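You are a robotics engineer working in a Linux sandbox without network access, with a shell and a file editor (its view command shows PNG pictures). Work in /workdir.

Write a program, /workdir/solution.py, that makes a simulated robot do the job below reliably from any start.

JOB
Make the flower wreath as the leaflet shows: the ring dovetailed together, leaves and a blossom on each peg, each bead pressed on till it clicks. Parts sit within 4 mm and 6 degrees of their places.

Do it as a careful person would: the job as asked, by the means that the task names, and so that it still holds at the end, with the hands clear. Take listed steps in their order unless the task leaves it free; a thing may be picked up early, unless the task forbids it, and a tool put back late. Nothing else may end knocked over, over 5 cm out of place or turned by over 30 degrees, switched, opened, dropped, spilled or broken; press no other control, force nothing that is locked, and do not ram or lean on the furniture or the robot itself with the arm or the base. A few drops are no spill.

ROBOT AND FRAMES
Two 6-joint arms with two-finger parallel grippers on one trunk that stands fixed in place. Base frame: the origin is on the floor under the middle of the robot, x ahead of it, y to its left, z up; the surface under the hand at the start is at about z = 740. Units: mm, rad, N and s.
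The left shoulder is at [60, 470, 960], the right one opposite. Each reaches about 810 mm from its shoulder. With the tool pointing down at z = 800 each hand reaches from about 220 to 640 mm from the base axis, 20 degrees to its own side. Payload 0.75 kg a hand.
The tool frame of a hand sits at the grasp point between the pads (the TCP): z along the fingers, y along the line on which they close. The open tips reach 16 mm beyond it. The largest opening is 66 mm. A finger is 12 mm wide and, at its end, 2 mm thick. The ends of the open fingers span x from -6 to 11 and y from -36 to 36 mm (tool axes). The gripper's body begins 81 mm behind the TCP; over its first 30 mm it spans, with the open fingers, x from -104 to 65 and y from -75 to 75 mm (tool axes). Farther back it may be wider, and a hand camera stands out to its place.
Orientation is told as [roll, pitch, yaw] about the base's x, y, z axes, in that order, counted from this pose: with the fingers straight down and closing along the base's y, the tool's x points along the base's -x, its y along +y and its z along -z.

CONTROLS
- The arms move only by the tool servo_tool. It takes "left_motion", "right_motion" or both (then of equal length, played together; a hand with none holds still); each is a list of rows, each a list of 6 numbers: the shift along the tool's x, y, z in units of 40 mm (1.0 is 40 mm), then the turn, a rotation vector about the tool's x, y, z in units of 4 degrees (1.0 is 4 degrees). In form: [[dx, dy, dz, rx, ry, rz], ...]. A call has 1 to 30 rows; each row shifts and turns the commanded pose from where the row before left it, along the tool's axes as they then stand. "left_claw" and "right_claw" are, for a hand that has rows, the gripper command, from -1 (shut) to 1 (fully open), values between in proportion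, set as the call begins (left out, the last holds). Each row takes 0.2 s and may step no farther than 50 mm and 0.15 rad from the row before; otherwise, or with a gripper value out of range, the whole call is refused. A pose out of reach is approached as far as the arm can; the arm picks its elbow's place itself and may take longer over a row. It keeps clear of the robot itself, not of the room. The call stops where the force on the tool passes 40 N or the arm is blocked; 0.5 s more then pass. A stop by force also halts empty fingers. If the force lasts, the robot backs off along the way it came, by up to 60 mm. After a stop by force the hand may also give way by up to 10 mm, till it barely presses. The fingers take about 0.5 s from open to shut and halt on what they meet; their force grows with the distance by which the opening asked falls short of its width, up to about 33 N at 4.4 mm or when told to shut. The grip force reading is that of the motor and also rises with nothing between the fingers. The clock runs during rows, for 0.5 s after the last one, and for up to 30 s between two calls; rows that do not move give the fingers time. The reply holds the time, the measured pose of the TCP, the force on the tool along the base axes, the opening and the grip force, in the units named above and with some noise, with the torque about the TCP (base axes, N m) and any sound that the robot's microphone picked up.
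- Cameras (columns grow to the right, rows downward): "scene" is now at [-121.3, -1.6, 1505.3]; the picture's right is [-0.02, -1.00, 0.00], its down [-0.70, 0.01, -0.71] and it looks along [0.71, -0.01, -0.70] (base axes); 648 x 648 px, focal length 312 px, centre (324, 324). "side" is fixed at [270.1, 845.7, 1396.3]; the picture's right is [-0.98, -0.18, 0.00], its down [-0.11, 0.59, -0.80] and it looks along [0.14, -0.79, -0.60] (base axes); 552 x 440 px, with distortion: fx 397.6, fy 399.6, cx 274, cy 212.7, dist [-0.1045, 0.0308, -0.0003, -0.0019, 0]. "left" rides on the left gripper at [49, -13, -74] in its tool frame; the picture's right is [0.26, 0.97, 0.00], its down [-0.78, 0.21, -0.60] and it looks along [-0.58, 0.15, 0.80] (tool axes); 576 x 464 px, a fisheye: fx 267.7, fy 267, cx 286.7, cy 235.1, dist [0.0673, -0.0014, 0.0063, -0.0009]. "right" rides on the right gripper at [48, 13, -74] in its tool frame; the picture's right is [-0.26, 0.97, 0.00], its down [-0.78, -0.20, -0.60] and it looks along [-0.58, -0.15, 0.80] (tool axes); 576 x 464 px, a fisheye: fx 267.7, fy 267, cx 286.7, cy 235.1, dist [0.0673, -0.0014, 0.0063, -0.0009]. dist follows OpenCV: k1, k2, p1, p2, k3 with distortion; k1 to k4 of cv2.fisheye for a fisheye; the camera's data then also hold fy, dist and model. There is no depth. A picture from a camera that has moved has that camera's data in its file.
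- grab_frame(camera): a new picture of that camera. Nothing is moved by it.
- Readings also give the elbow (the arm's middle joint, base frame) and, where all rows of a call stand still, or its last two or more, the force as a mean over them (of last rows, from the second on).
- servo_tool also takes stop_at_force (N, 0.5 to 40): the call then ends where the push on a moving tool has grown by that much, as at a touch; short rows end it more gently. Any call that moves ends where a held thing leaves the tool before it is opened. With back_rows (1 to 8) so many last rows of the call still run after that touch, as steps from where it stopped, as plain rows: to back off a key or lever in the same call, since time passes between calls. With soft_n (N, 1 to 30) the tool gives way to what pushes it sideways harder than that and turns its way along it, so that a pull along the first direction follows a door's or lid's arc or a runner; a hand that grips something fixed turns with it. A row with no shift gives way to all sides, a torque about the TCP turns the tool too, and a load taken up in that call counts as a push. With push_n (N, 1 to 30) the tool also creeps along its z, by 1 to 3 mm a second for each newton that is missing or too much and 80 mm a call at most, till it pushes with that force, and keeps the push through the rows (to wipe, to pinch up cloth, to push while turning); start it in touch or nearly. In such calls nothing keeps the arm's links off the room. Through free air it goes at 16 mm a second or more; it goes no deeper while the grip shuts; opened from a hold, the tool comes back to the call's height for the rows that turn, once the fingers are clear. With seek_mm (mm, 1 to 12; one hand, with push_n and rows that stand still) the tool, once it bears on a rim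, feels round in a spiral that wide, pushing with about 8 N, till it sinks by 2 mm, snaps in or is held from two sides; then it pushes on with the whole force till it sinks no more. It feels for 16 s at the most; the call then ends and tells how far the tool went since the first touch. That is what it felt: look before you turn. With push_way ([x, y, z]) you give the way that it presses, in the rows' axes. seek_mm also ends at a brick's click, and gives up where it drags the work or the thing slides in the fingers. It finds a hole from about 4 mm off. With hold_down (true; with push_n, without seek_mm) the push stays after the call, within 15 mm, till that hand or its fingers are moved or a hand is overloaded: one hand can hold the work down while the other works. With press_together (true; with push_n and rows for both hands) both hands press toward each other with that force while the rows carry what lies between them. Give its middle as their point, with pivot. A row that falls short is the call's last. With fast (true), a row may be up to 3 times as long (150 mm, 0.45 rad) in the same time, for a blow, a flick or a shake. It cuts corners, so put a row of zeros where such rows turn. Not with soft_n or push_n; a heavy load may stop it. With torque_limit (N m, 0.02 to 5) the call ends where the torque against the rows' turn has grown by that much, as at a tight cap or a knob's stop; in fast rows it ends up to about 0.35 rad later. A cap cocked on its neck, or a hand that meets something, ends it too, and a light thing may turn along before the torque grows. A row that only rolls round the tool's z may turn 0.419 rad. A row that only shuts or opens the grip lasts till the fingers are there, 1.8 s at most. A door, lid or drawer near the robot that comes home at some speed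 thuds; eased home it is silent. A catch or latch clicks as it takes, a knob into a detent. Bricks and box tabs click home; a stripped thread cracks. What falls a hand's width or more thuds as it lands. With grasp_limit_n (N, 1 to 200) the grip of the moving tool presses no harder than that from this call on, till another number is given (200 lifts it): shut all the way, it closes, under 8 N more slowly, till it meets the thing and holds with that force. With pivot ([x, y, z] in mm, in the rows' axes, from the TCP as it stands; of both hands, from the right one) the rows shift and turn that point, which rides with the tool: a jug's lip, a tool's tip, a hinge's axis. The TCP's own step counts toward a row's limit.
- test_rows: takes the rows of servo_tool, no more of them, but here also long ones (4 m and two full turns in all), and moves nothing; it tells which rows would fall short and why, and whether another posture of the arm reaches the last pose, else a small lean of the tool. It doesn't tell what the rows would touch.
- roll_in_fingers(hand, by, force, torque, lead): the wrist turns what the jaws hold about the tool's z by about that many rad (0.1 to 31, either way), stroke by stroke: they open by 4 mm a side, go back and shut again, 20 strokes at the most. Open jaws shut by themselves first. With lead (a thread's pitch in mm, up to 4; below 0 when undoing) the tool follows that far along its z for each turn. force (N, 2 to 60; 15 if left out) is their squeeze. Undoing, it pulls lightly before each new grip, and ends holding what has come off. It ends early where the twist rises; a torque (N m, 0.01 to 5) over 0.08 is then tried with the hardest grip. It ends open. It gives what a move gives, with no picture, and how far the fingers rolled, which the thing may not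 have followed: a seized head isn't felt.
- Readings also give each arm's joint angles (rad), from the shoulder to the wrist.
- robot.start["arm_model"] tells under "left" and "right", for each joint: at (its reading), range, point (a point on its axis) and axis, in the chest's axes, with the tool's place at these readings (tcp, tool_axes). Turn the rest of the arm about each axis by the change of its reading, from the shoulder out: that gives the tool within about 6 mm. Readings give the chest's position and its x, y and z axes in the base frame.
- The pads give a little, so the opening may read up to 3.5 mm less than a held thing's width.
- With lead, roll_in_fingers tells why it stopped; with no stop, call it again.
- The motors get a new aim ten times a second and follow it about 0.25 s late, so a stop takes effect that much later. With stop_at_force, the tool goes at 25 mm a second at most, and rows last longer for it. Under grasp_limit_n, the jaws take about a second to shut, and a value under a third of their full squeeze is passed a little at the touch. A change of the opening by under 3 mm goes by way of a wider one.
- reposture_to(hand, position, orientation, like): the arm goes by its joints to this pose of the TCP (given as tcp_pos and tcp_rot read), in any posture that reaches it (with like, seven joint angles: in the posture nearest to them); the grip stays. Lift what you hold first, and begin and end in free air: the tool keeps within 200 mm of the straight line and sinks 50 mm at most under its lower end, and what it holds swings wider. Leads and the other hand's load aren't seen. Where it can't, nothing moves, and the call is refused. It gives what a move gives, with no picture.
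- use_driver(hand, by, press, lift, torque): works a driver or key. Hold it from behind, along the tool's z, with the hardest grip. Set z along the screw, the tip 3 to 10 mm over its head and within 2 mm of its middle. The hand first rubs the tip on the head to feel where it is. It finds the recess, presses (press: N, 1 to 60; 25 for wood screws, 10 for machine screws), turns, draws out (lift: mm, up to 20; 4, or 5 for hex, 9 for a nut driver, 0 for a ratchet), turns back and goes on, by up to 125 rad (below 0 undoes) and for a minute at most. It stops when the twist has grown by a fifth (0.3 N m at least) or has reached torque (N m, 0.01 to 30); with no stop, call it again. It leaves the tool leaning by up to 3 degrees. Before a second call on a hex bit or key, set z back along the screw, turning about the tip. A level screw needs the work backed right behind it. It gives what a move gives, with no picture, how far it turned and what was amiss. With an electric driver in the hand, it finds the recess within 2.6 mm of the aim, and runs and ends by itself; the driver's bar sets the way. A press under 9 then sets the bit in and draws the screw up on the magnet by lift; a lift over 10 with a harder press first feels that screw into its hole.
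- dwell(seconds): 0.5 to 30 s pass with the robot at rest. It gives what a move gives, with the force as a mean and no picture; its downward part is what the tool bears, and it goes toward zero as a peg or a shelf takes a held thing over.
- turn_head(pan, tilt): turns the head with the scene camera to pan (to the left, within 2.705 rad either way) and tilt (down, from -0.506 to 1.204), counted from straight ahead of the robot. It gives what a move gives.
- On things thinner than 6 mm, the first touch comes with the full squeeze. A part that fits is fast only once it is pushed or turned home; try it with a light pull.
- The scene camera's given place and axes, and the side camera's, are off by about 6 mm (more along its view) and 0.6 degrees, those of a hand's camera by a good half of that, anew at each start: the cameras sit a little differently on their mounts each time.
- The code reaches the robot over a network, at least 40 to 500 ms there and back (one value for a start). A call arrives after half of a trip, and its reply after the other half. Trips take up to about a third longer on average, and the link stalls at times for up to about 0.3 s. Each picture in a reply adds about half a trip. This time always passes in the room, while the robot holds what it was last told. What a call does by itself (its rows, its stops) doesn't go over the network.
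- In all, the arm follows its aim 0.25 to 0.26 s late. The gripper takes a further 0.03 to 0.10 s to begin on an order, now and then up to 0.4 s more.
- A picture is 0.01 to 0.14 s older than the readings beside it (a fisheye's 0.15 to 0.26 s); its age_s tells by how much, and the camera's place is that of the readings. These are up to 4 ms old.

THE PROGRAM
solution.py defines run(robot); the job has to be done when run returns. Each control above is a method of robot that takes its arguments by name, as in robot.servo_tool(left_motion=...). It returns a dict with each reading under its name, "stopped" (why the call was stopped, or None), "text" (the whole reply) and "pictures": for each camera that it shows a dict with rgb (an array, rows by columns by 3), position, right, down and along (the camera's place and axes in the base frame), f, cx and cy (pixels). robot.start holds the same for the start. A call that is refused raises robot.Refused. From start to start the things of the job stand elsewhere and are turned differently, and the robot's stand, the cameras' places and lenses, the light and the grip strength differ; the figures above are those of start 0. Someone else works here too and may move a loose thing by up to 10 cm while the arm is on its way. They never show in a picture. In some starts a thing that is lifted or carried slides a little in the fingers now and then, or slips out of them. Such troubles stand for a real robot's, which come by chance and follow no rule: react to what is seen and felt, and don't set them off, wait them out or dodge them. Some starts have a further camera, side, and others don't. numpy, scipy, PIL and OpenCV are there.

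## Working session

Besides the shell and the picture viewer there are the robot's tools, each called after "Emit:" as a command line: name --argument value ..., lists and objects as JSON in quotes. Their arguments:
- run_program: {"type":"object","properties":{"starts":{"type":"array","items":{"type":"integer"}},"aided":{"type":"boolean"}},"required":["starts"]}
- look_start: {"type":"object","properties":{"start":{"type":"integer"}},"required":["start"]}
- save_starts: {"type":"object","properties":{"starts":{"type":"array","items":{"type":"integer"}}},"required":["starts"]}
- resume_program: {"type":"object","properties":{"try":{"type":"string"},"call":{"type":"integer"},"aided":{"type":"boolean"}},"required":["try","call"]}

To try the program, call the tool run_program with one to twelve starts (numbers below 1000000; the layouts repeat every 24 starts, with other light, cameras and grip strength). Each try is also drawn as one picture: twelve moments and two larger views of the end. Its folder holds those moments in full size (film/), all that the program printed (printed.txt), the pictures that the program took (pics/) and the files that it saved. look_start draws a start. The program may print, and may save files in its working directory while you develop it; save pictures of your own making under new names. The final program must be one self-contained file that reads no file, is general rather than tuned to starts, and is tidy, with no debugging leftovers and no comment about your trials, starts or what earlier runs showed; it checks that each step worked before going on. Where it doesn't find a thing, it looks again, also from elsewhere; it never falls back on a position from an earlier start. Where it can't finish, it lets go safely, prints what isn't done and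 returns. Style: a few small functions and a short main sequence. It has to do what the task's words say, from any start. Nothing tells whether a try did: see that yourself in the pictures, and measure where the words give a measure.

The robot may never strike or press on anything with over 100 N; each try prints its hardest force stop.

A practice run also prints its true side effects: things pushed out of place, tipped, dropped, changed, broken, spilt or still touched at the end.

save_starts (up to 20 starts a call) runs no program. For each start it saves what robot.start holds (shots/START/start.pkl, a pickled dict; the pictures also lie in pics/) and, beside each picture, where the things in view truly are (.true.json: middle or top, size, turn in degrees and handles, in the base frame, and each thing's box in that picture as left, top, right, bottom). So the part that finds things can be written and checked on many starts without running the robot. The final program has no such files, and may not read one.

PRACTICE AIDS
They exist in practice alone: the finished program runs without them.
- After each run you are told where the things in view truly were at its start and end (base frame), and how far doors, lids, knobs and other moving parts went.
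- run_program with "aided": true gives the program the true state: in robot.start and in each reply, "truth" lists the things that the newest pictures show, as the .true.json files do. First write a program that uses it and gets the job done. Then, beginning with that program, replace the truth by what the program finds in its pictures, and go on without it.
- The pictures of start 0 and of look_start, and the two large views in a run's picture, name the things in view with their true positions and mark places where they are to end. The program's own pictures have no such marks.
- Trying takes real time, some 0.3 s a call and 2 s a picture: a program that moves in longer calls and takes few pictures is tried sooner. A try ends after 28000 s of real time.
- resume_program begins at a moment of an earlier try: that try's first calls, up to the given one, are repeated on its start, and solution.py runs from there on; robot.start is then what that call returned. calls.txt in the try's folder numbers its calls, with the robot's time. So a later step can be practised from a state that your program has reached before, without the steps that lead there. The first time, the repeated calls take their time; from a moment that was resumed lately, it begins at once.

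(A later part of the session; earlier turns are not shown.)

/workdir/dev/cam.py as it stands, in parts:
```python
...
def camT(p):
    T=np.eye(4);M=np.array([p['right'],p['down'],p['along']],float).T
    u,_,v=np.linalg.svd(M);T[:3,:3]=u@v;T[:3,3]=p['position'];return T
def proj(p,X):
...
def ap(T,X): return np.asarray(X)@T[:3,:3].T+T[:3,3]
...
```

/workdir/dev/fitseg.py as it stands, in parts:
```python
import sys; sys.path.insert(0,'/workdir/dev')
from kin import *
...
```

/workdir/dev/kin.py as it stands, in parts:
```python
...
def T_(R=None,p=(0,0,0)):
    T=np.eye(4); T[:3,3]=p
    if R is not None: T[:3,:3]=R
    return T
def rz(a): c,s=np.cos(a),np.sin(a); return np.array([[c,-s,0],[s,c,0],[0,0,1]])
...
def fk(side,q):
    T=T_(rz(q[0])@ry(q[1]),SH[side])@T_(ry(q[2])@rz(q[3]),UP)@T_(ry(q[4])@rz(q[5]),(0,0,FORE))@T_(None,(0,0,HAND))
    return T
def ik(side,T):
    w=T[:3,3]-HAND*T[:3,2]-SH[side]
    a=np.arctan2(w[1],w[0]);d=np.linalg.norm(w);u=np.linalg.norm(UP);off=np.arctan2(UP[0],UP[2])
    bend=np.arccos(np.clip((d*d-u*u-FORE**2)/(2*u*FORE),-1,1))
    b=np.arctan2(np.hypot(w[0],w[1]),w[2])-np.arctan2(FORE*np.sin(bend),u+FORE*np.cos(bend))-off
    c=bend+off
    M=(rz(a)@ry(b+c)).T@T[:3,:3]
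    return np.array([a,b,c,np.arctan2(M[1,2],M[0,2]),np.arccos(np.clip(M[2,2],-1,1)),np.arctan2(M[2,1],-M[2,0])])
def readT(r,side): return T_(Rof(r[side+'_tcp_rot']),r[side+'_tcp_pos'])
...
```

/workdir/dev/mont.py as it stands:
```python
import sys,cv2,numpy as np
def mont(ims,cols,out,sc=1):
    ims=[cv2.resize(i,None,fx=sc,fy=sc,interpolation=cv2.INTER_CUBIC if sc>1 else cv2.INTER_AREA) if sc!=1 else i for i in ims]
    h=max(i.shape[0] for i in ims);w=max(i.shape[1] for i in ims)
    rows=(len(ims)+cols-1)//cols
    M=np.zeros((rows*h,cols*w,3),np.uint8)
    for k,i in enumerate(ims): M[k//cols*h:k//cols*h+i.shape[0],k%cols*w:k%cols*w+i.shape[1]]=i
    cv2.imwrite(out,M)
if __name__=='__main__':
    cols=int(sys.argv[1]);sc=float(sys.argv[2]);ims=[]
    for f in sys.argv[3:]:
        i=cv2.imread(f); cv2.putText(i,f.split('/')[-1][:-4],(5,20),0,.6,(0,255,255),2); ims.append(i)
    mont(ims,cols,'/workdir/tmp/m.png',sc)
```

View /workdir/tmp/m.png

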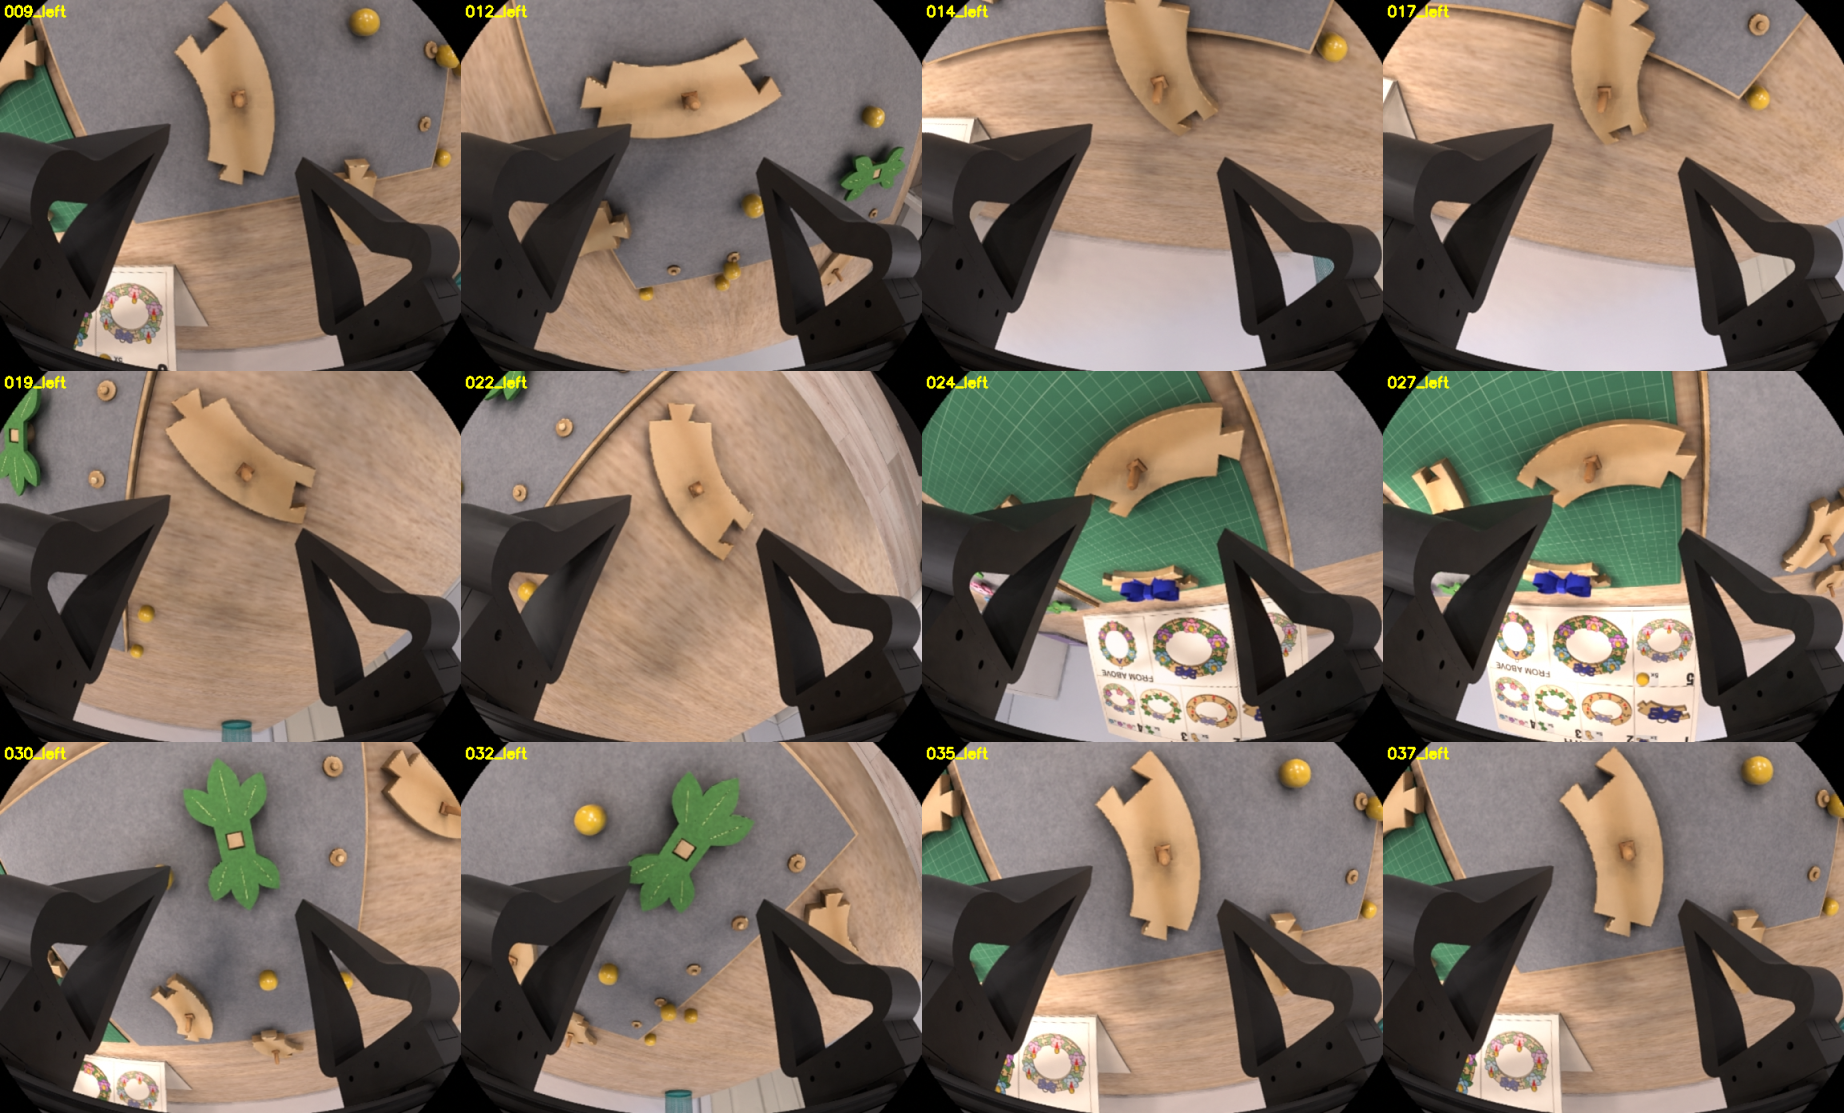

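```bash
cd /workdir; cat > /tmp/a.py <<'E'
import sys; sys.path.insert(0,'dev')
from kin import *
from mont import *
np.set_printoptions(precision=2,suppress=True,linewidth=220)
def jac(side,q):
    T=fk(side,q);J=np.zeros((6,6))
    for j in range(6):
        U=fk(side,q+1e-6*np.eye(6)[j]);J[:3,j]=(U[:3,3]-T[:3,3])/1e-3;J[3:,j]=Rot.from_matrix(U[:3,:3]@T[:3,:3].T).as_rotvec()/1e-6
    return J
for s in (4,7,14,18,28):
  L=pickle.load(open(f'runs/007_start{s}/log.pkl','rb'))
  for side in('left','right'):
    E=[];TQ=[];Q=[]
    for e in L:
        if e['kind']=='move' and e['side']==side:
            q=ik(side,readT(e['r'],side));Q.append(q);E.append(ik(side,e['cmd'])-q);TQ.append(jac(side,q).T@np.r_[e['r'][side+'_ft_force'],e['r'][side+'_moment']])
    E=np.array(E);TQ=np.array(TQ);Q=np.array(Q);d=np.diff(Q,axis=0);e=E[1:]*1e3
    print(s,side,'kp',np.array([-np.polyfit(E[:,j],TQ[:,j],1)[0] for j in range(6)]),'up',np.array([e[d[:,j]>.015,j].mean() for j in range(6)]).round(0),np.array([e[d[:,j]>.015,j].std() for j in range(6)]).round(0),'dn',np.array([e[d[:,j]<-.015,j].mean() for j in range(6)]).round(0),np.array([e[d[:,j]<-.015,j].std() for j in range(6)]).round(0))
    if s==4 and side=='right':
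        for a,b,c,t in zip(Q[1:],d,e,TQ[1:]): print(a,(b*1e3).round(0),c.round(0),t)
  if s==14:
    P=[e for e in L if e['kind']=='pic' and e['tag']=='finger']
    print([e['r'][e['side']+'_gripper_width'] for e in P])
    mont([(255*(e['pic']['rgb'][110:330,130:450,::-1]/255)**.6).astype(np.uint8) for e in P if e['r'][e['side']+'_gripper_width']>60 or e['r'][e['side']+'_gripper_width']<15],2,'tmp/m.png',3)
E
python3 /tmp/a.py
```

```text
4 left kp [ 22.43  17.71 181.72  -9.39 -67.7    0.3 ] up [ 4. -2.  1.  2.  3.  3.] [3. 4. 5. 3. 5. 3.] dn [ -2. -23. -13.  -3.  -4.  -4.] [ 2. 19.  5.  3.  4.  2.]
4 right kp [  9.77  21.84 181.51  -1.76 -32.9    2.48] up [ 4. -5.  2.  1. -2.  3.] [2. 3. 4. 2. 6. 4.] dn [ -2. -32.  -4.  -3.  -3.  -5.] [ 2. 18.  7.  4.  4.  2.]
[0.78 0.79 1.2  0.   1.17 0.01] [ 991. 1132. -938.  -15. -181.  218.] [  0.  -4. -19.  -0.  -1.  -6.] [-0.23  0.19  1.95 -0.09  1.63  0.  ]
[ 0.79  0.75  1.31 -0.07  1.21  2.39] [   6.  -43.  105.  -73.   36. 2380.] [  2. -50.   8.  -4.  -6.   1.] [ 0.15 -0.48 -2.37  0.   -1.64 -0.03]
[0.41 0.92 0.95 0.   1.28 0.01] [ -381.   171.  -356.    73.    73. -2377.] [-2. -3. -8. -0.  3. -9.] [ 0.52 -1.53 -1.09  0.13 -0.22  0.01]
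[ 0.4   0.87  1.11  0.07  1.27 -2.32] [   -7.   -49.   162.    73.    -8. -2334.] [ -1. -51.   4.   4.   0.  -6.] [ 0.15 -0.01 -1.67  0.1  -1.51 -0.01]
[ 0.04  0.56  1.64 -0.    0.96 -0.  ] [-358. -313.  523.  -73. -314. 2324.] [-4. -8.  5.  0. -7.  0.] [ 0.16 -1.15 -0.9   0.13 -0.04  0.04]
[ 0.12  0.45  1.88 -0.3   0.73  1.14] [  73. -105.  240. -297. -230. 1137.] [  3. -40.   3.  -6.  -7.   6.] [ 0.11  0.21 -1.93 -0.11 -1.11 -0.  ]
[ 0.47  0.66  1.45 -0.    1.05  0.  ] [  353.   207.  -426.   294.   317. -1134.] [ 3. -5. -6.  2. -3. -2.] [ 0.28 -0.69  0.28  0.09  0.58  0.01]
[ 0.45  0.62  1.57 -0.05  0.99  1.53] [ -15.  -38.  123.  -46.  -54. 1528.] [  1. -44.   1.  -9.  -5.  10.] [ 0.17 -0.25 -2.24  0.08 -1.35  0.02]
[ 0.2   0.75  1.29 -0.    1.13  0.01] [ -251.   125.  -289.    44.   138. -1522.] [ -2. -10.   5.   4. -14.  -8.] [-0.05 -0.59  0.07 -0.03  0.44 -0.  ]
[0.06 0.61 1.62 0.27 0.88 1.79] [-144. -130.  334.  277. -248. 1780.] [ -2. -43.   2.   3.  -2.   0.] [-0.24  0.49 -1.51  0.04 -1.12 -0.03]
[0.56 0.47 1.79 0.   0.89 0.  ] [  501.  -145.   173.  -268.     6. -1784.] [ 5. -5.  3. -4. -7. -3.] [ 0.07 -0.87 -0.92  0.1  -0.15  0.03]
[ 0.64  0.44  1.9  -0.07  0.84 -1.47] [   84.   -31.   111.   -70.   -46. -1469.] [  5. -38.   1.  -3.  -1.  -2.] [-0.01  0.73 -0.63  0.02 -0.77  0.02]
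[ 0.25  0.45  1.83 -0.    0.87 -0.01] [-389.   11.  -73.   66.   25. 1458.] [ 2. -4. -0.  0. -1.  7.] [-0.03 -1.36 -1.25 -0.09 -0.21 -0.04]
[ 0.69  0.31  2.07  0.    0.76 -0.  ] [ 435. -139.  244.    4. -104.    5.] [ 3. -5.  1. -4. -4.  3.] [-0.03 -0.92 -0.82 -0.11 -0.05 -0.06]
[ 0.8   0.28  2.17 -0.1   0.73 -1.44] [  110.   -31.    96.  -100.   -33. -1440.] [  2. -36.   5.   1.  -2.  -8.] [ 0.16  0.23 -1.63  0.08 -0.93  0.06]
[ 0.05  0.3   2.09 -0.    0.76 -0.  ] [-746.   23.  -82.   95.   26. 1439.] [-1. -7.  4.  2. -4.  4.] [ 0.19 -0.81 -0.64  0.09  0.03  0.01]
[ 0.09  0.26  2.18 -0.2   0.75  1.8 ] [  40.  -45.   93. -199.   -3. 1806.] [  2. -33.   3.   2.   0.   4.] [ 0.21  0.27 -1.44  0.   -0.96 -0.  ]
[0.78 0.78 1.23 0.   1.15 0.01] [  686.   520.  -954.   201.   396. -1796.] [ 5. -6. -7. -0. -1. -6.] [ 0.01 -0.11  0.62 -0.01  0.68  0.02]
[ 0.76  0.78  1.22 -0.    1.16 -0.01] [-15.   3.  -7.  -0.  10. -21.] [  0. -13. -10.   0.   2.  -5.] [-0.29  0.4   2.12 -0.12  1.46  0.02]
[0.79 0.79 1.21 0.   1.16 0.01] [26.  7. -9.  1. -2. 24.] [  5.  -7. -11.  -0.   1.   1.] [ 0.41  0.99  2.54  0.08  1.58 -0.05]
[0.78 0.79 1.26 0.   1.15 0.  ] [-13.   1.  43.  -0. -14. -10.] [ -0. -43.   6.  -0. -10.  -7.] [-0.09 -0.41 -2.46 -0.02 -1.7   0.02]
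[0.78 0.79 1.24 0.   1.15 0.  ] [  2.   0. -13.   0.   8.   1.] [  5. -34.  -7.  -0.  -1.  -1.] [-0.24  0.85  1.21 -0.15  0.51 -0.03]
[0.78 0.79 1.23 0.   1.15 0.  ] [ 0.  0. -8.  0.  1.  0.] [  3. -28.  -1.  -0.  -6.  -3.] [-0.06  0.95  1.06 -0.06  0.41  0.02]
[0.79 0.8  1.17 0.   1.19 0.01] [ 15.  14. -67.   0.  35.  11.] [ 6. -8. -9. -0.  0.  4.] [ 0.23  0.71  2.29 -0.    1.5  -0.04]
[0.78 0.8  1.24 0.   1.15 0.  ] [-15.   2.  72.  -0. -38. -10.] [  2. -48.   6.  -0. -10.  -5.] [-0.31  0.32 -1.76 -0.15 -1.43 -0.03]
[0.79 0.8  1.23 0.   1.15 0.01] [13. -1. -8.  0.  1.  9.] [  5. -37.  -7.  -1.  -0.   2.] [-0.03  1.18  1.54 -0.01  0.67  0.01]
[0.79 0.8  1.22 0.   1.16 0.01] [ -4.  -0. -16.  -0.  10.  -1.] [  2. -31.  -2.  -0.  -5.  -4.] [-0.4   1.65  1.68 -0.16  0.57  0.  ]
[ 0.78  0.8   1.21 -0.    1.17 -0.  ] [-13.   0.  -3.  -0.   7. -11.] [ -0. -36.  -1.   0.  -5.  -7.] [0.04 1.7  1.73 0.05 0.58 0.05]
[ 0.78  0.78  1.2  -0.    1.22 -0.  ] [  2. -25. -12.  -0.  53.  -0.] [  6. -50.  -5.   0.  -3.   1.] [-0.1   1.76  0.69 -0.03 -0.33 -0.01]
[ 0.78  0.7   1.06 -0.    1.43 -0.  ] [   2.  -77. -136.    0.  211.    1.] [  4. -53.   1.   0.  -4.   0.] [-0.19  1.44  0.62 -0.11 -0.27 -0.03]
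[-0.51  0.16  1.94 -0.    1.05 -0.51] [-1287.  -541.   875.    -1.  -379.  -509.] [ -6.  -3. -12.   1.   4.  -3.] [0.21 0.31 1.79 0.19 0.88 0.05]
[-0.47  0.35  1.85 -0.09  1.12 -0.42] [ 39. 192. -86. -90.  69.  93.] [ 4. -1. -8. -8.  5.  3.] [-0.07  0.34  1.94  0.12  0.99  0.04]
[-0.47  0.36  1.85 -0.1   1.13 -0.41] [ 1.  6. -5. -5.  5.  2.] [ 3. -7. -3. -3. -0.  1.] [ 0.01  0.46  1.81  0.13  0.85 -0.  ]
[-0.47  0.36  1.85 -0.1   1.13 -0.41] [ 1.  1. -1.  1.  0.  2.] [ 3. -8. -2. -4. -0. -2.] [-0.44 -0.21  0.78 -0.17  0.67 -0.01]
[-0.46  0.36  1.85 -0.1   1.13 -0.41] [ 3.  1. -2. -3.  2.  1.] [-0. -9.  0. -1. -3. -3.] [-0.24 -0.11  0.15 -0.02  0.12  0.04]
[-0.46  0.36  1.85 -0.1   1.13 -0.41] [-0. -1.  0.  1. -2. -1.] [ 0. -8. -0. -1. -1. -2.] [-0.08  0.11  1.18  0.07  0.63  0.01]
[-0.21 -0.31  2.19  0.    1.28 -0.21] [ 255. -668.  343.   99.  151.  202.] [  4. -29.   0.  -1.  11.   4.] [-0.14  0.02 -1.74 -0.16 -1.35 -0.01]
7 left kp [ 23.14  25.14 115.39   1.49   4.39   2.82] up [ 3. -3. -2.  3.  5.  5.] [2. 4. 5. 3. 8. 4.] dn [ -3. -22. -13.  -3.  -1.  -4.] [ 3. 16.  7.  2.  5.  5.]
7 right kp [ 17.58  16.91 157.8    0.85  31.31   2.16] up [ 1. -5. -1.  3.  2. -1.] [2. 6. 3. 3. 3. 4.] dn [ -3. -28. -11.   1.  -3.  -3.] [ 2. 15.  6.  5.  4.  4.]
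14 left kp [ 14.47   8.82 111.07   5.86  -8.64  -0.11] up [ 1. -4.  0.  2.  5.  1.] [1. 6. 8. 3. 6. 4.] dn [  1. -25. -14.  -2.  -3.  -0.] [ 5. 21.  9.  3.  7.  7.]
14 right kp [ 18.19   6.63 117.41  -3.39 -34.29   2.99] up [ 3. -5.  3.  3. -0.  3.] [2. 7. 5. 4. 7. 4.] dn [ -3. -34. -12.  -3.  -3.  -3.] [ 3. 16. 11.  4.  6.  6.]
[66.0, 42.8, 23.2, 10.0, 66.3, 42.9, 23.2, 10.0]
18 left kp [ 31.83  -1.95  96.81   4.01 -74.63   1.24] up [ 4. -5. -1.  0.  6.  5.] [2. 4. 6. 3. 7. 3.] dn [ -5. -29. -20.  -6.  -2.  -2.] [ 3. 19. 12.  4.  4.  5.]
18 right kp [ 29.38  12.06 164.04   8.78 -40.58  -0.12] up [ 3. -6. -0.  4.  3.  5.] [3. 3. 5. 3. 5. 4.] dn [ -3. -27.  -9.  -2.  -3.  -2.] [ 3. 19.  7.  2.  5.  3.]
28 left kp [ 36.9   19.41 145.04  -3.   -47.15   2.81] up [ 3. -4.  1. -1.  4.  3.] [3. 7. 7. 5. 7. 4.] dn [ -2. -22. -12.  -2.  -5.  -3.] [ 3. 22.  6.  3.  5.  4.]
28 right kp [  3.    14.05 124.93  -2.53 -28.64   0.97] up [ 4. -6.  1.  2.  0.  5.] [3. 4. 5. 2. 8. 4.] dn [  0. -31.  -7.  -2.  -2.  -3.] [ 2. 18.  9.  2.  4.  3.]
```

View /workdir/tmp/m.png

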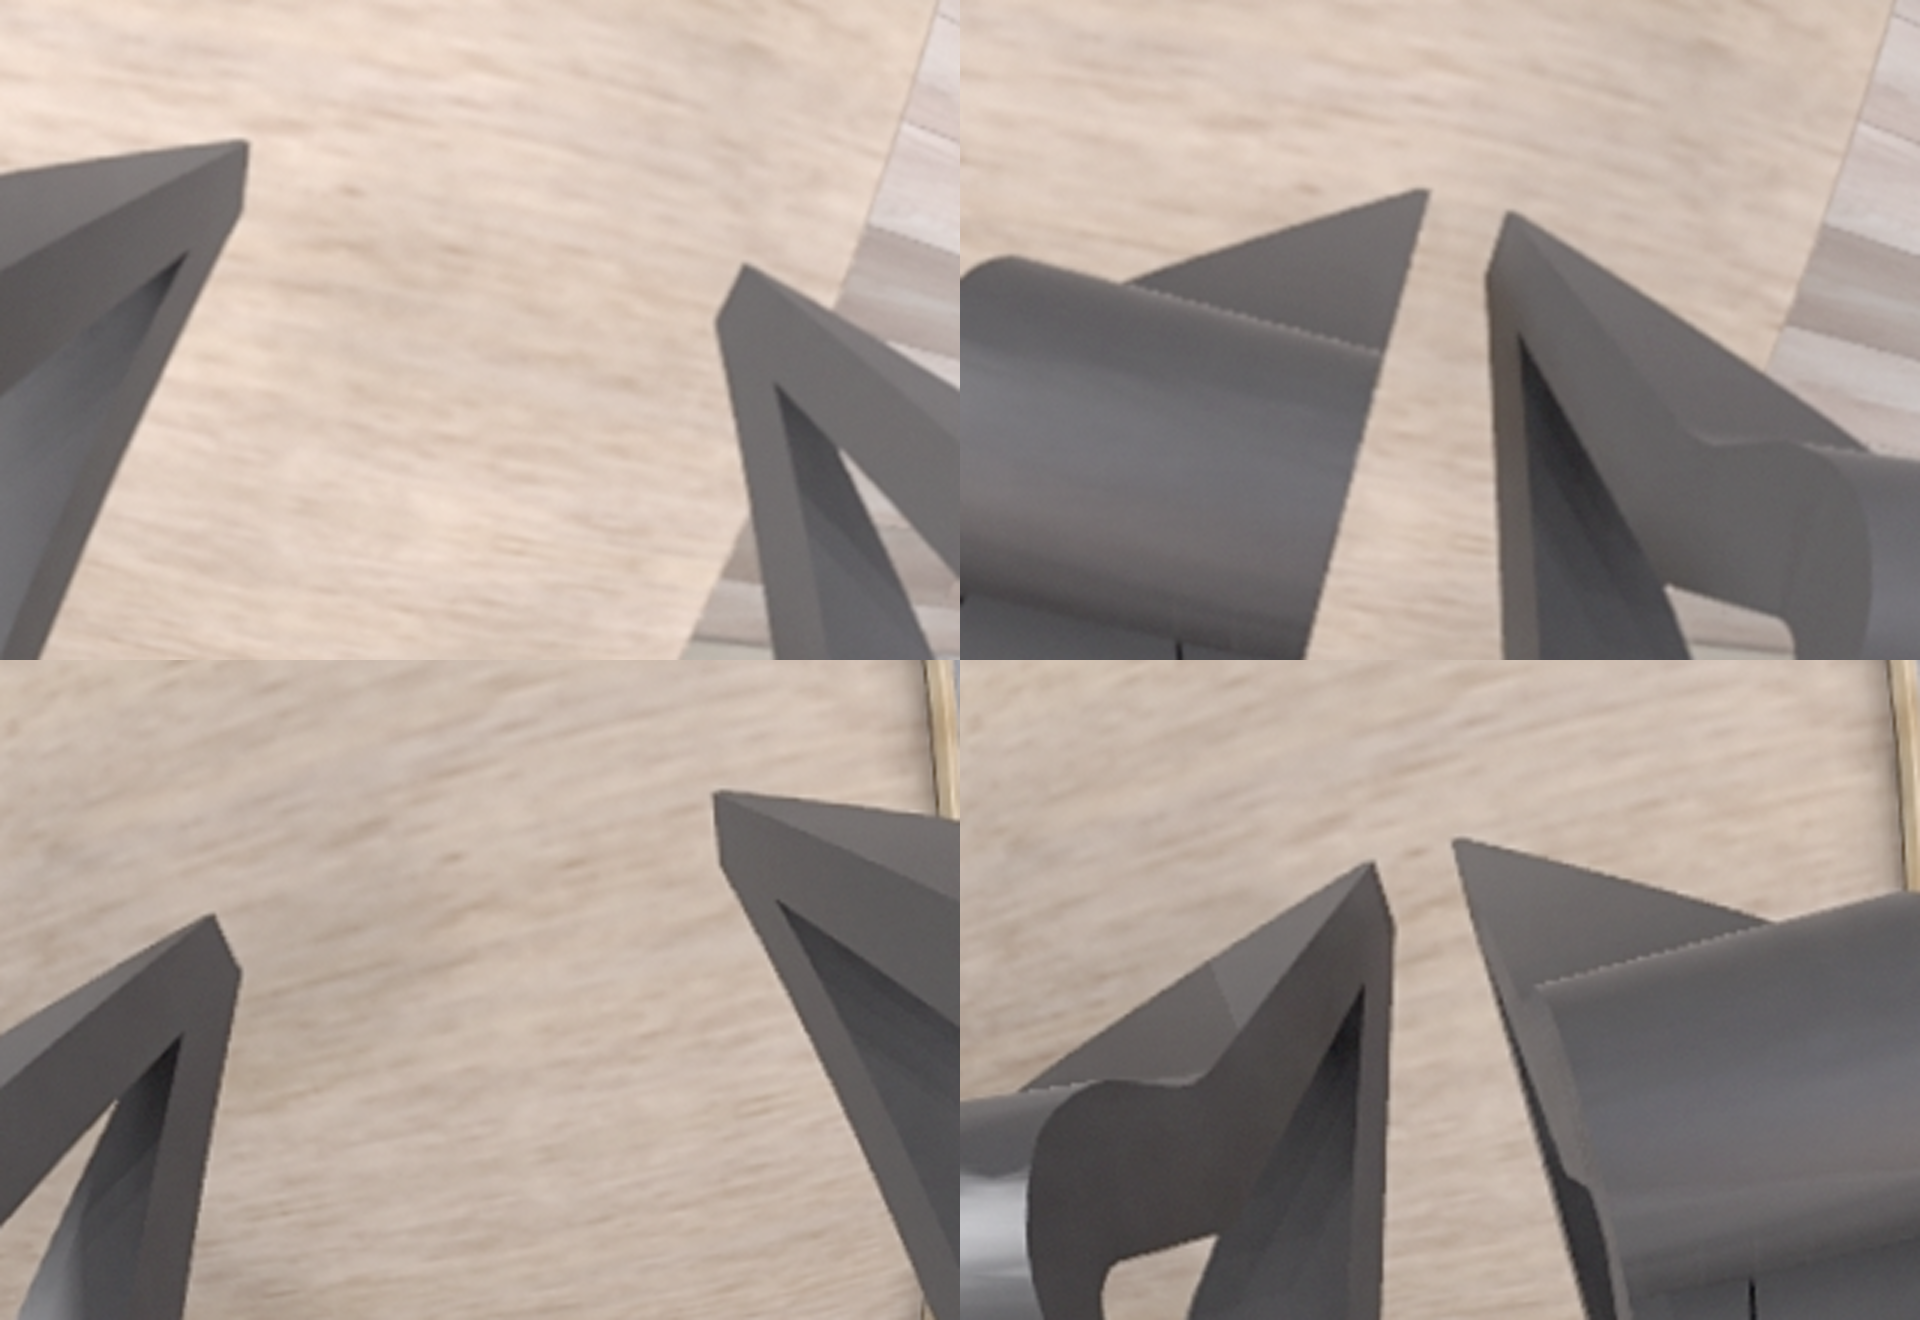

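```bash
cd /workdir
mkdir -p src; cat > dev/vis0.py <<'E'
import sys; sys.path.insert(0,'/workdir/dev')
from kin import *
from cam import *
from mont import *
inv=np.linalg.inv; norm=np.linalg.norm
np.set_printoptions(precision=2,suppress=True,linewidth=220)
HUES=dict(wood=(.21,.38),leaf=(-.45,.59),blue=(-.30,-.16),purple=(.43,-.46),pink=(.49,-.14),bow=(0,-1),bead=(.2,1.1),mat=(-.52,.28),peg=(.36,.5))
def chroma(rgb):
    l=np.log(rgb+4.);return l[...,:2]-l[...,1:]
def like(rgb,col,wb=(0,-.05)):
    if col=='dark': return np.clip(1-rgb.mean(-1)/150,0,1)
    c=chroma(rgb)-wb;m=np.array(HUES[col]);m=m/(m@m);al=c@m;ac=np.abs(c@[-m[1],m[0]])
    return np.clip(np.minimum(al-1.5*ac,2*(2.3-al)),0,1)
def unit(v): return v/(norm(v,axis=-1,keepdims=True)+1e-12)
def spaced(C,n):
    D=np.roll(C,-1,0)-C;s=np.r_[0,np.cumsum(norm(D,axis=1))];t=np.interp((np.arange(n)+.5)/n*s[-1],s,np.arange(len(s)));return t.astype(int),(t%1)[:,None]
class Plate:
    def __init__(s,C,lo,hi,col,n=140):
        s.C,s.lo,s.hi,s.col=np.array(C,float),lo,hi,col;s.i,s.f=spaced(s.C,n);s.set()
    def set(s):
        D=np.roll(s.C,-1,0)-s.C;s.P=s.C[s.i]+D[s.i]*s.f;s.t=np.c_[unit(D[s.i]),np.zeros(len(s.i))]
        s.X=np.vstack([np.c_[s.P,np.full(len(s.P),z)] for z in(s.hi,s.lo)])
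    def polys(s,pr): return [pr(np.c_[s.C,np.full(len(s.C),z)]) for z in np.linspace(s.lo,s.hi,7)]
    def edges(s,pr,eye):
        n=len(s.P);t=np.tile(s.t,(2,1));u=pr(s.X);d=unit(pr(s.X+.1*t)-u);nn=np.c_[-d[:,1],d[:,0]]
        front=np.cross(eye-s.X,t)[:,2]>0;gap=np.tile(np.abs(((u[:n]-u[n:])*nn[:n]).sum(1)),2);top=np.arange(2*n)<n
        k=np.where(np.where(front,gap>3.5,top))[0]
        return (lambda o,j,k=k:o.X[k[j]]),u[k],nn[k],(top&front)[k],np.where(front,gap/2,99)[k]
class Knob:
    def __init__(s,prof,col,sides=32,n=36):
        a=(np.arange(sides)+.5)*2*np.pi/sides;s.X=np.array([[r*np.cos(b),r*np.sin(b),z] for r,z in prof for b in a]);s.col=col;s.n=n;s.hi=s.X[:,2].max()
    def hull(s,pr): return s.X[cv2.convexHull(pr(s.X).astype(np.float32),returnPoints=False)[:,0]]
    def polys(s,pr): return [pr(s.hull(pr))]
    def edges(s,pr,eye):
        h=cv2.convexHull(pr(s.X).astype(np.float32),returnPoints=False)[:,0];U=pr(s.X[h]);i,f=spaced(U,s.n);a,b=h[i],h[(i+1)%len(h)]
        d=unit(np.roll(U,-1,0)-U)[i];get=lambda o,j:(o.X[a]*(1-f)+o.X[b]*f)[j]
        return get,pr(get(s,slice(None))),np.c_[d[:,1],-d[:,0]],np.zeros(s.n,bool),np.full(s.n,99.)
def ortho(p,T,c,half,res,z):
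    g=np.arange(-half,half+1e-6,res);X=np.stack(np.broadcast_arrays(c[0]+g[None,:],c[1]-g[:,None],z),-1)
    uv=proj(p,ap(inv(T),X)).astype(np.float32);return cv2.remap(p['rgb'],uv[...,0],uv[...,1],cv2.INTER_CUBIC)
def dT(x): return T_(Rot.from_rotvec(x[3:]).as_matrix(),x[:3])
def pick(im,uv,mode=cv2.INTER_LINEAR,border=0):
    uv=uv.astype(np.float32);return cv2.remap(im,uv,None,mode,borderValue=border)
def fmask(p):
    if 'fm' not in p:
        m=((p['rgb'].max(2)<80)&(np.ptp(p['rgb'],axis=2)<12)).astype(np.uint8);m=cv2.morphologyEx(m,cv2.MORPH_OPEN,np.ones((5,5)));n,l=cv2.connectedComponents(m)
        m=np.isin(l,np.unique(np.r_[l[-1],l[0,0],l[0,-1]]))&(l>0);m[:150,60:-60]&=p['rgb'][:150,60:-60].max(2)<8
        p['fm']=cv2.dilate(m.astype(np.uint8),np.ones((9,9)));p['f32']=p['rgb'].astype(np.float32)
    return p['fm']
def measure(p,T,solids,L,draw=None):
    pr=lambda X:proj(p,ap(T,X));lab=np.zeros(p['rgb'].shape[:2],np.uint8)
    for k,s in enumerate(solids):
        for P in s.polys(pr): cv2.fillPoly(lab,[np.round(P*8).astype(np.int32)],k+1,shift=3)
    lab[fmask(p)>0]=255;out=[]
    for k,s in enumerate(solids):
        if s.col is None: continue
        get,u,n,crease,room=s.edges(pr,inv(T)[:3,3])
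        a=pick(lab,u[:,None]+n[:,None]*np.array([-2,2.5])[:,None],cv2.INTER_NEAREST,255)
        ok=(a[:,0]==k+1)&np.where(crease,a[:,1]==k+1,a[:,1]<k+1)
        t=np.arange(-L-2,L+2.01,.5);I=pick(p['f32'],u[:,None]+n[:,None]*t[:,None]);w=like(I,s.col)
        g=norm(I[:,3:-5]-I[:,5:-3],axis=-1) if 0 else norm(I[:,2:-6]-I[:,6:-2],axis=-1);t=t[4:-4];wi,wo=w[:,:-8],w[:,8:]
        same=crease|((a[:,1]>0)&(a[:,1]<=k))
        gate=np.clip(2*wi-.6,0,1)*np.where(same[:,None],1,np.clip((wi-wo)*5,0,1))
        sc=g*gate*(np.abs(t)<=np.maximum(room,L if L>5 else 0)[:,None]);j=sc.argmax(1);r=np.arange(len(j));ok&=(sc[r,j]>10)
        W=np.exp(-.5*((t-t[j][:,None])/1.5)**2)*g;j=W.argmax(1)
        for _ in range(2): j=j.clip(1,len(t)-2);j=j+np.argmax([g[r,j-1],g[r,j],g[r,j+1]],0)-1
        ok&=(j>0)&(j<len(t)-1);j=j.clip(1,len(t)-2)
        d=t[j]+.25*(g[r,j+1]-g[r,j-1])/np.maximum(2*g[r,j]-g[r,j+1]-g[r,j-1],abs(g[r,j+1]-g[r,j-1])+1e-6)
        e=u+n*d[:,None];out.append((k,get,np.where(ok)[0],e[ok],n[ok]))
        if draw is not None:
            for U,Ee,o,c in zip(u,e,ok,crease):
                cv2.circle(draw,tuple(np.round((U*4+1.5)).astype(int)),1,(255,0,0) if o else(0,0,0),-1)
                if o: cv2.circle(draw,tuple(np.round((Ee*4+1.5)).astype(int)),1,(0,255,255) if c else (0,0,255),-1)
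    return out
def resid(p,T,solids,M): return np.concatenate([((proj(p,ap(T,get(solids[k],j)))-e)*n).sum(1) for k,get,j,e,n in M])
def fit(p,T,solids,Ls=(12,8,6,4,3,2)):
    for L in Ls:
        M=measure(p,T,solids,L)
        for it in range(4):
            r=resid(p,T,solids,M);w=1/(1+(r/(L/(2+it)))**2);J=np.stack([(resid(p,T@dT(1e-5*np.eye(6)[j]),solids,M)-r)/1e-5 for j in range(6)],1)
            T=T@dT(-np.linalg.solve(J.T*w@J+np.diag([.1,.1,.1,300,300,100])*L*L,J.T@(w*r)))
    return T,np.median(abs(r))*1.48 if len(r) else 9,len(r)
def coarse(p,plate,c,yaws,z):
    T=camT(p);w=like(ortho(p,T,c,110,1,z+plate.hi),plate.col).astype(np.float32);best=(-1e9,)
    for a in yaws:
      for sc in(.92,1,1.08):
        m=np.zeros((161,161),np.float32);Q=plate.C@rz(a)[:2,:2].T*sc;cv2.fillPoly(m,[(np.c_[80+Q[:,0],80-Q[:,1]]*16).astype(np.int32)],1,shift=4)
        m-=cv2.GaussianBlur(m,(0,0),4);_,v,_,l=cv2.minMaxLoc(cv2.matchTemplate(w,m,cv2.TM_CCORR))
        if v/sc>best[0]:best=(v/sc,a,l,sc)
    P=inv(T)@T_(rz(best[1]),[c[0]+best[2][0]-30,c[1]-best[2][1]+30,z]);P[:3,3]/=best[3];return P
def segment_outline(ri=74,ro=116,gt=.3,gs=.3,tl=12,tn=5.9,tw=9.5,sl=12.6,sn=6.6,sw=10.1):
    def E(a,r,t): return np.array([r*np.cos(a)-t*np.sin(a),r*np.sin(a)+t*np.cos(a)])
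    h=np.pi/6
    P=[E(a,ro,0) for a in np.linspace(-h+gt/ro,h-gs/ro,21)]+[E(h,95+sn,-gs),E(h,95+sw,-sl),E(h,95-sw,-sl),E(h,95-sn,-gs)]
    P+=[E(a,ri,0) for a in np.linspace(h-gs/ri,-h+gt/ri,17)]+[E(-h,95-tn,gt),E(-h,95-tw,-tl),E(-h,95+tw,-tl),E(-h,95+tn,gt)]
    return np.array(P)-[95,0]
def refine(V,make,S,prior,Ls=(4,3,3,2,2),fix=None):
    S=np.array(S,float);S0=S.copy();prior=np.array(prior,float)*np.ones(len(S))
    for L in Ls:
        cols={v['col'] for v in V};base={c:make(S,c) for c in cols}
        def mk(S,c):
            o=make(S,c)
            for a,b in zip(o,base[c]):
                if isinstance(a,Plate): a.i,a.f=b.i,b.f;a.set()
            return o
        for v in V: v['M']=measure(v['p'],v['T'],base[v['col']],L)
        for rep in range(3):
            H=np.diag(1/prior**2);b=H@(S-S0);so={c:[mk(S,c)]+[mk(S+1e-3*np.eye(len(S))[j],c) for j in range(len(S))] for c in cols}
            for v in V:
                o=so[v['col']];f=lambda T,s:resid(v['p'],T,s,v['M']);r=f(v['T'],o[0]);w=1/np.sqrt(1+(r/(L/4))**2)
                Jp=np.stack([(f(v['T']@dT(1e-5*np.eye(6)[j]),o[0])-r)/1e-5 for j in range(6)],1)*w[:,None];Js=np.stack([(f(v['T'],s)-r)/1e-3 for s in o[1:]],1)*w[:,None]
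                A=np.linalg.solve(Jp.T@Jp+np.diag([0,0,0,1,1,1])*v.get('damp',1),Jp.T);v['u']=(A,Js,r*w);Jr=Js-Jp@(A@Js);H+=Js.T@Jr;b+=Jr.T@(r*w);v['rms']=np.median(abs(r))*1.48
            d=-np.linalg.solve(H,b);S=S+d
            for v in V: A,Js,r=v['u'];v['T']=v['T']@dT(-A@(r+Js@d))
    return S
def show(V,make,out='tmp/m.png',cols=3,half=80):
    ims=[]
    for v in V:
        im=cv2.resize(v['p']['rgb'][...,::-1],None,fx=4,fy=4,interpolation=cv2.INTER_CUBIC);measure(v['p'],v['T'],make(v['col']),2,im)
        u=(proj(v['p'],v['T'][:3,3])).astype(int).clip(half,[576-half,464-half])*4;ims.append(im[u[1]-4*half:u[1]+4*half,u[0]-4*half:u[0]+4*half])
    mont(ims,cols,out,min(1,1900/(cols*8*half)) if half>40 else 1900/(cols*8*half))
def views(name,starts=(4,7,14,18,28)):
    V=[]
    for s in starts:
        L=pickle.load(open(f'/workdir/runs/007_start{s}/log.pkl','rb'));tr=L[0]['truth']
        for k,e in enumerate(L):
            if e['kind']!='pic' or e['tag']=='finger': continue
            c=ap(e['cmd'],[22,0,45]);t=min(tr,key=lambda t:norm(np.array(t['centre'][:2])-c[:2]))
            if t['name']==name: V.append(dict(s=s,k=k,p=e['pic'],r=e['r'],side=e['side'],t=t,tag=e['tag'],cmd=e['cmd']))
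    return V
E
cat > /tmp/a.py <<'E'
from vis0 import *
L=pickle.load(open(f'/workdir/runs/007_start4/log.pkl','rb'))
for t in L[0]['truth']: print(t)
V=views('felt blossom',(4,14));ims=[]
for v in V[:12]:
    u=proj(v['p'],ap(inv(camT(v['p'])),v['t']['centre'])).astype(int).clip(80,[496,384]);ims.append(v['p']['rgb'][u[1]-80:u[1]+80,u[0]-80:u[0]+80,::-1])
mont(ims,4,'tmp/m.png',3)
E
PYTHONPATH=dev python3 /tmp/a.py
```

```text
Traceback (most recent call last):
  File "/tmp/a.py", line 1, in <module>
    from vis0 import *
  File "/workdir/dev/vis0.py", line 3, in <module>
    from cam import *
  File "/workdir/dev/cam.py", line 1, in <module>
    import numpy as np, cv2, json
ModuleNotFoundError: No module named 'cv2'
```

View /workdir/tmp/m.png

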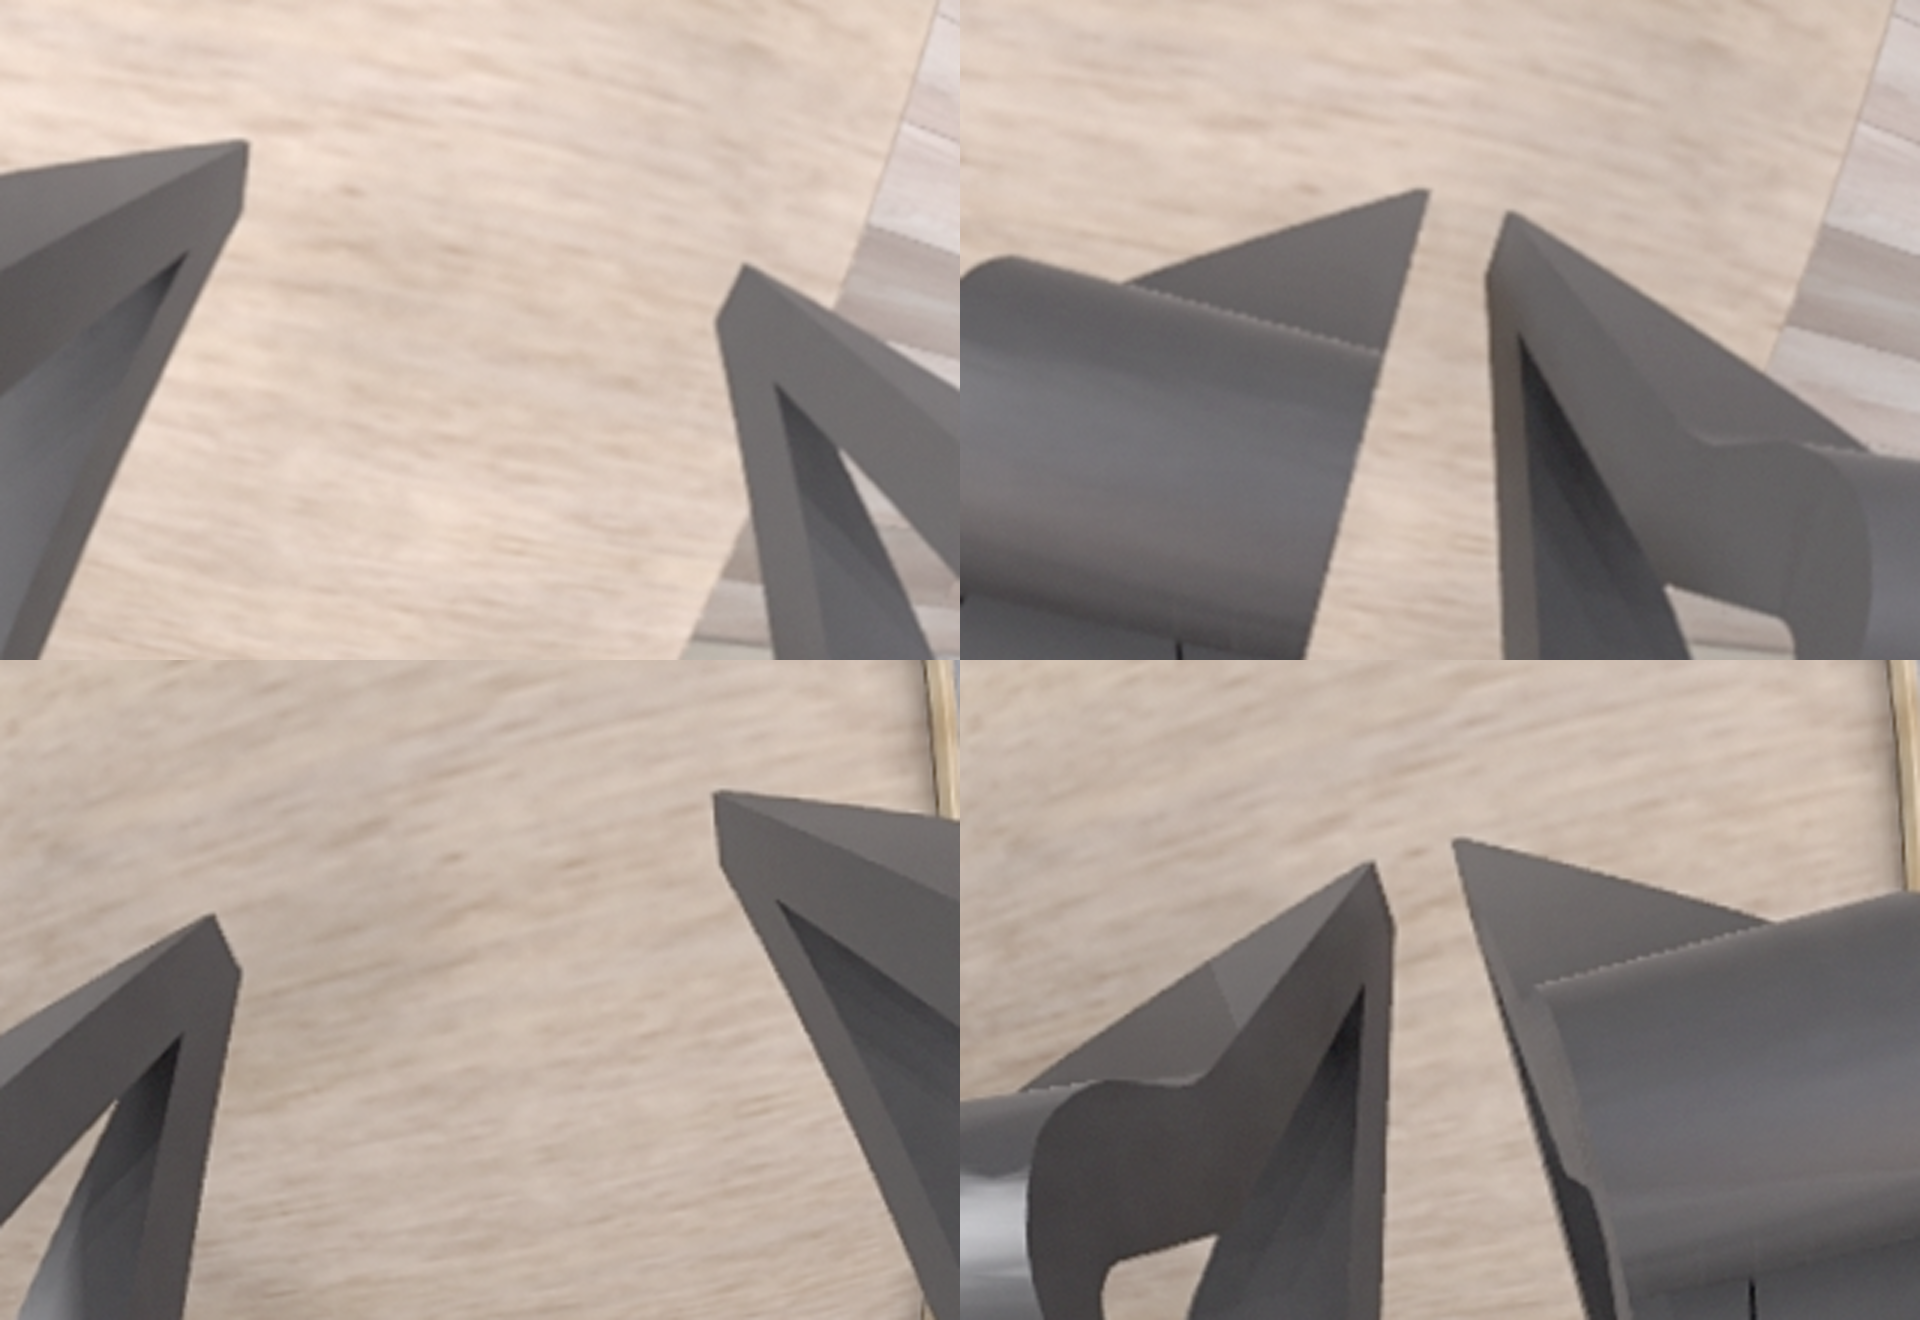

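```bash
cd /workdir; cp /tmp/a.py dev/a.py; python3 dev/a.py
```

```text
Traceback (most recent call last):
  File "/workdir/dev/a.py", line 3, in <module>
    for t in L[0]['truth']: print(t)
             ~~~~^^^^^^^^^
KeyError: 'truth'
```

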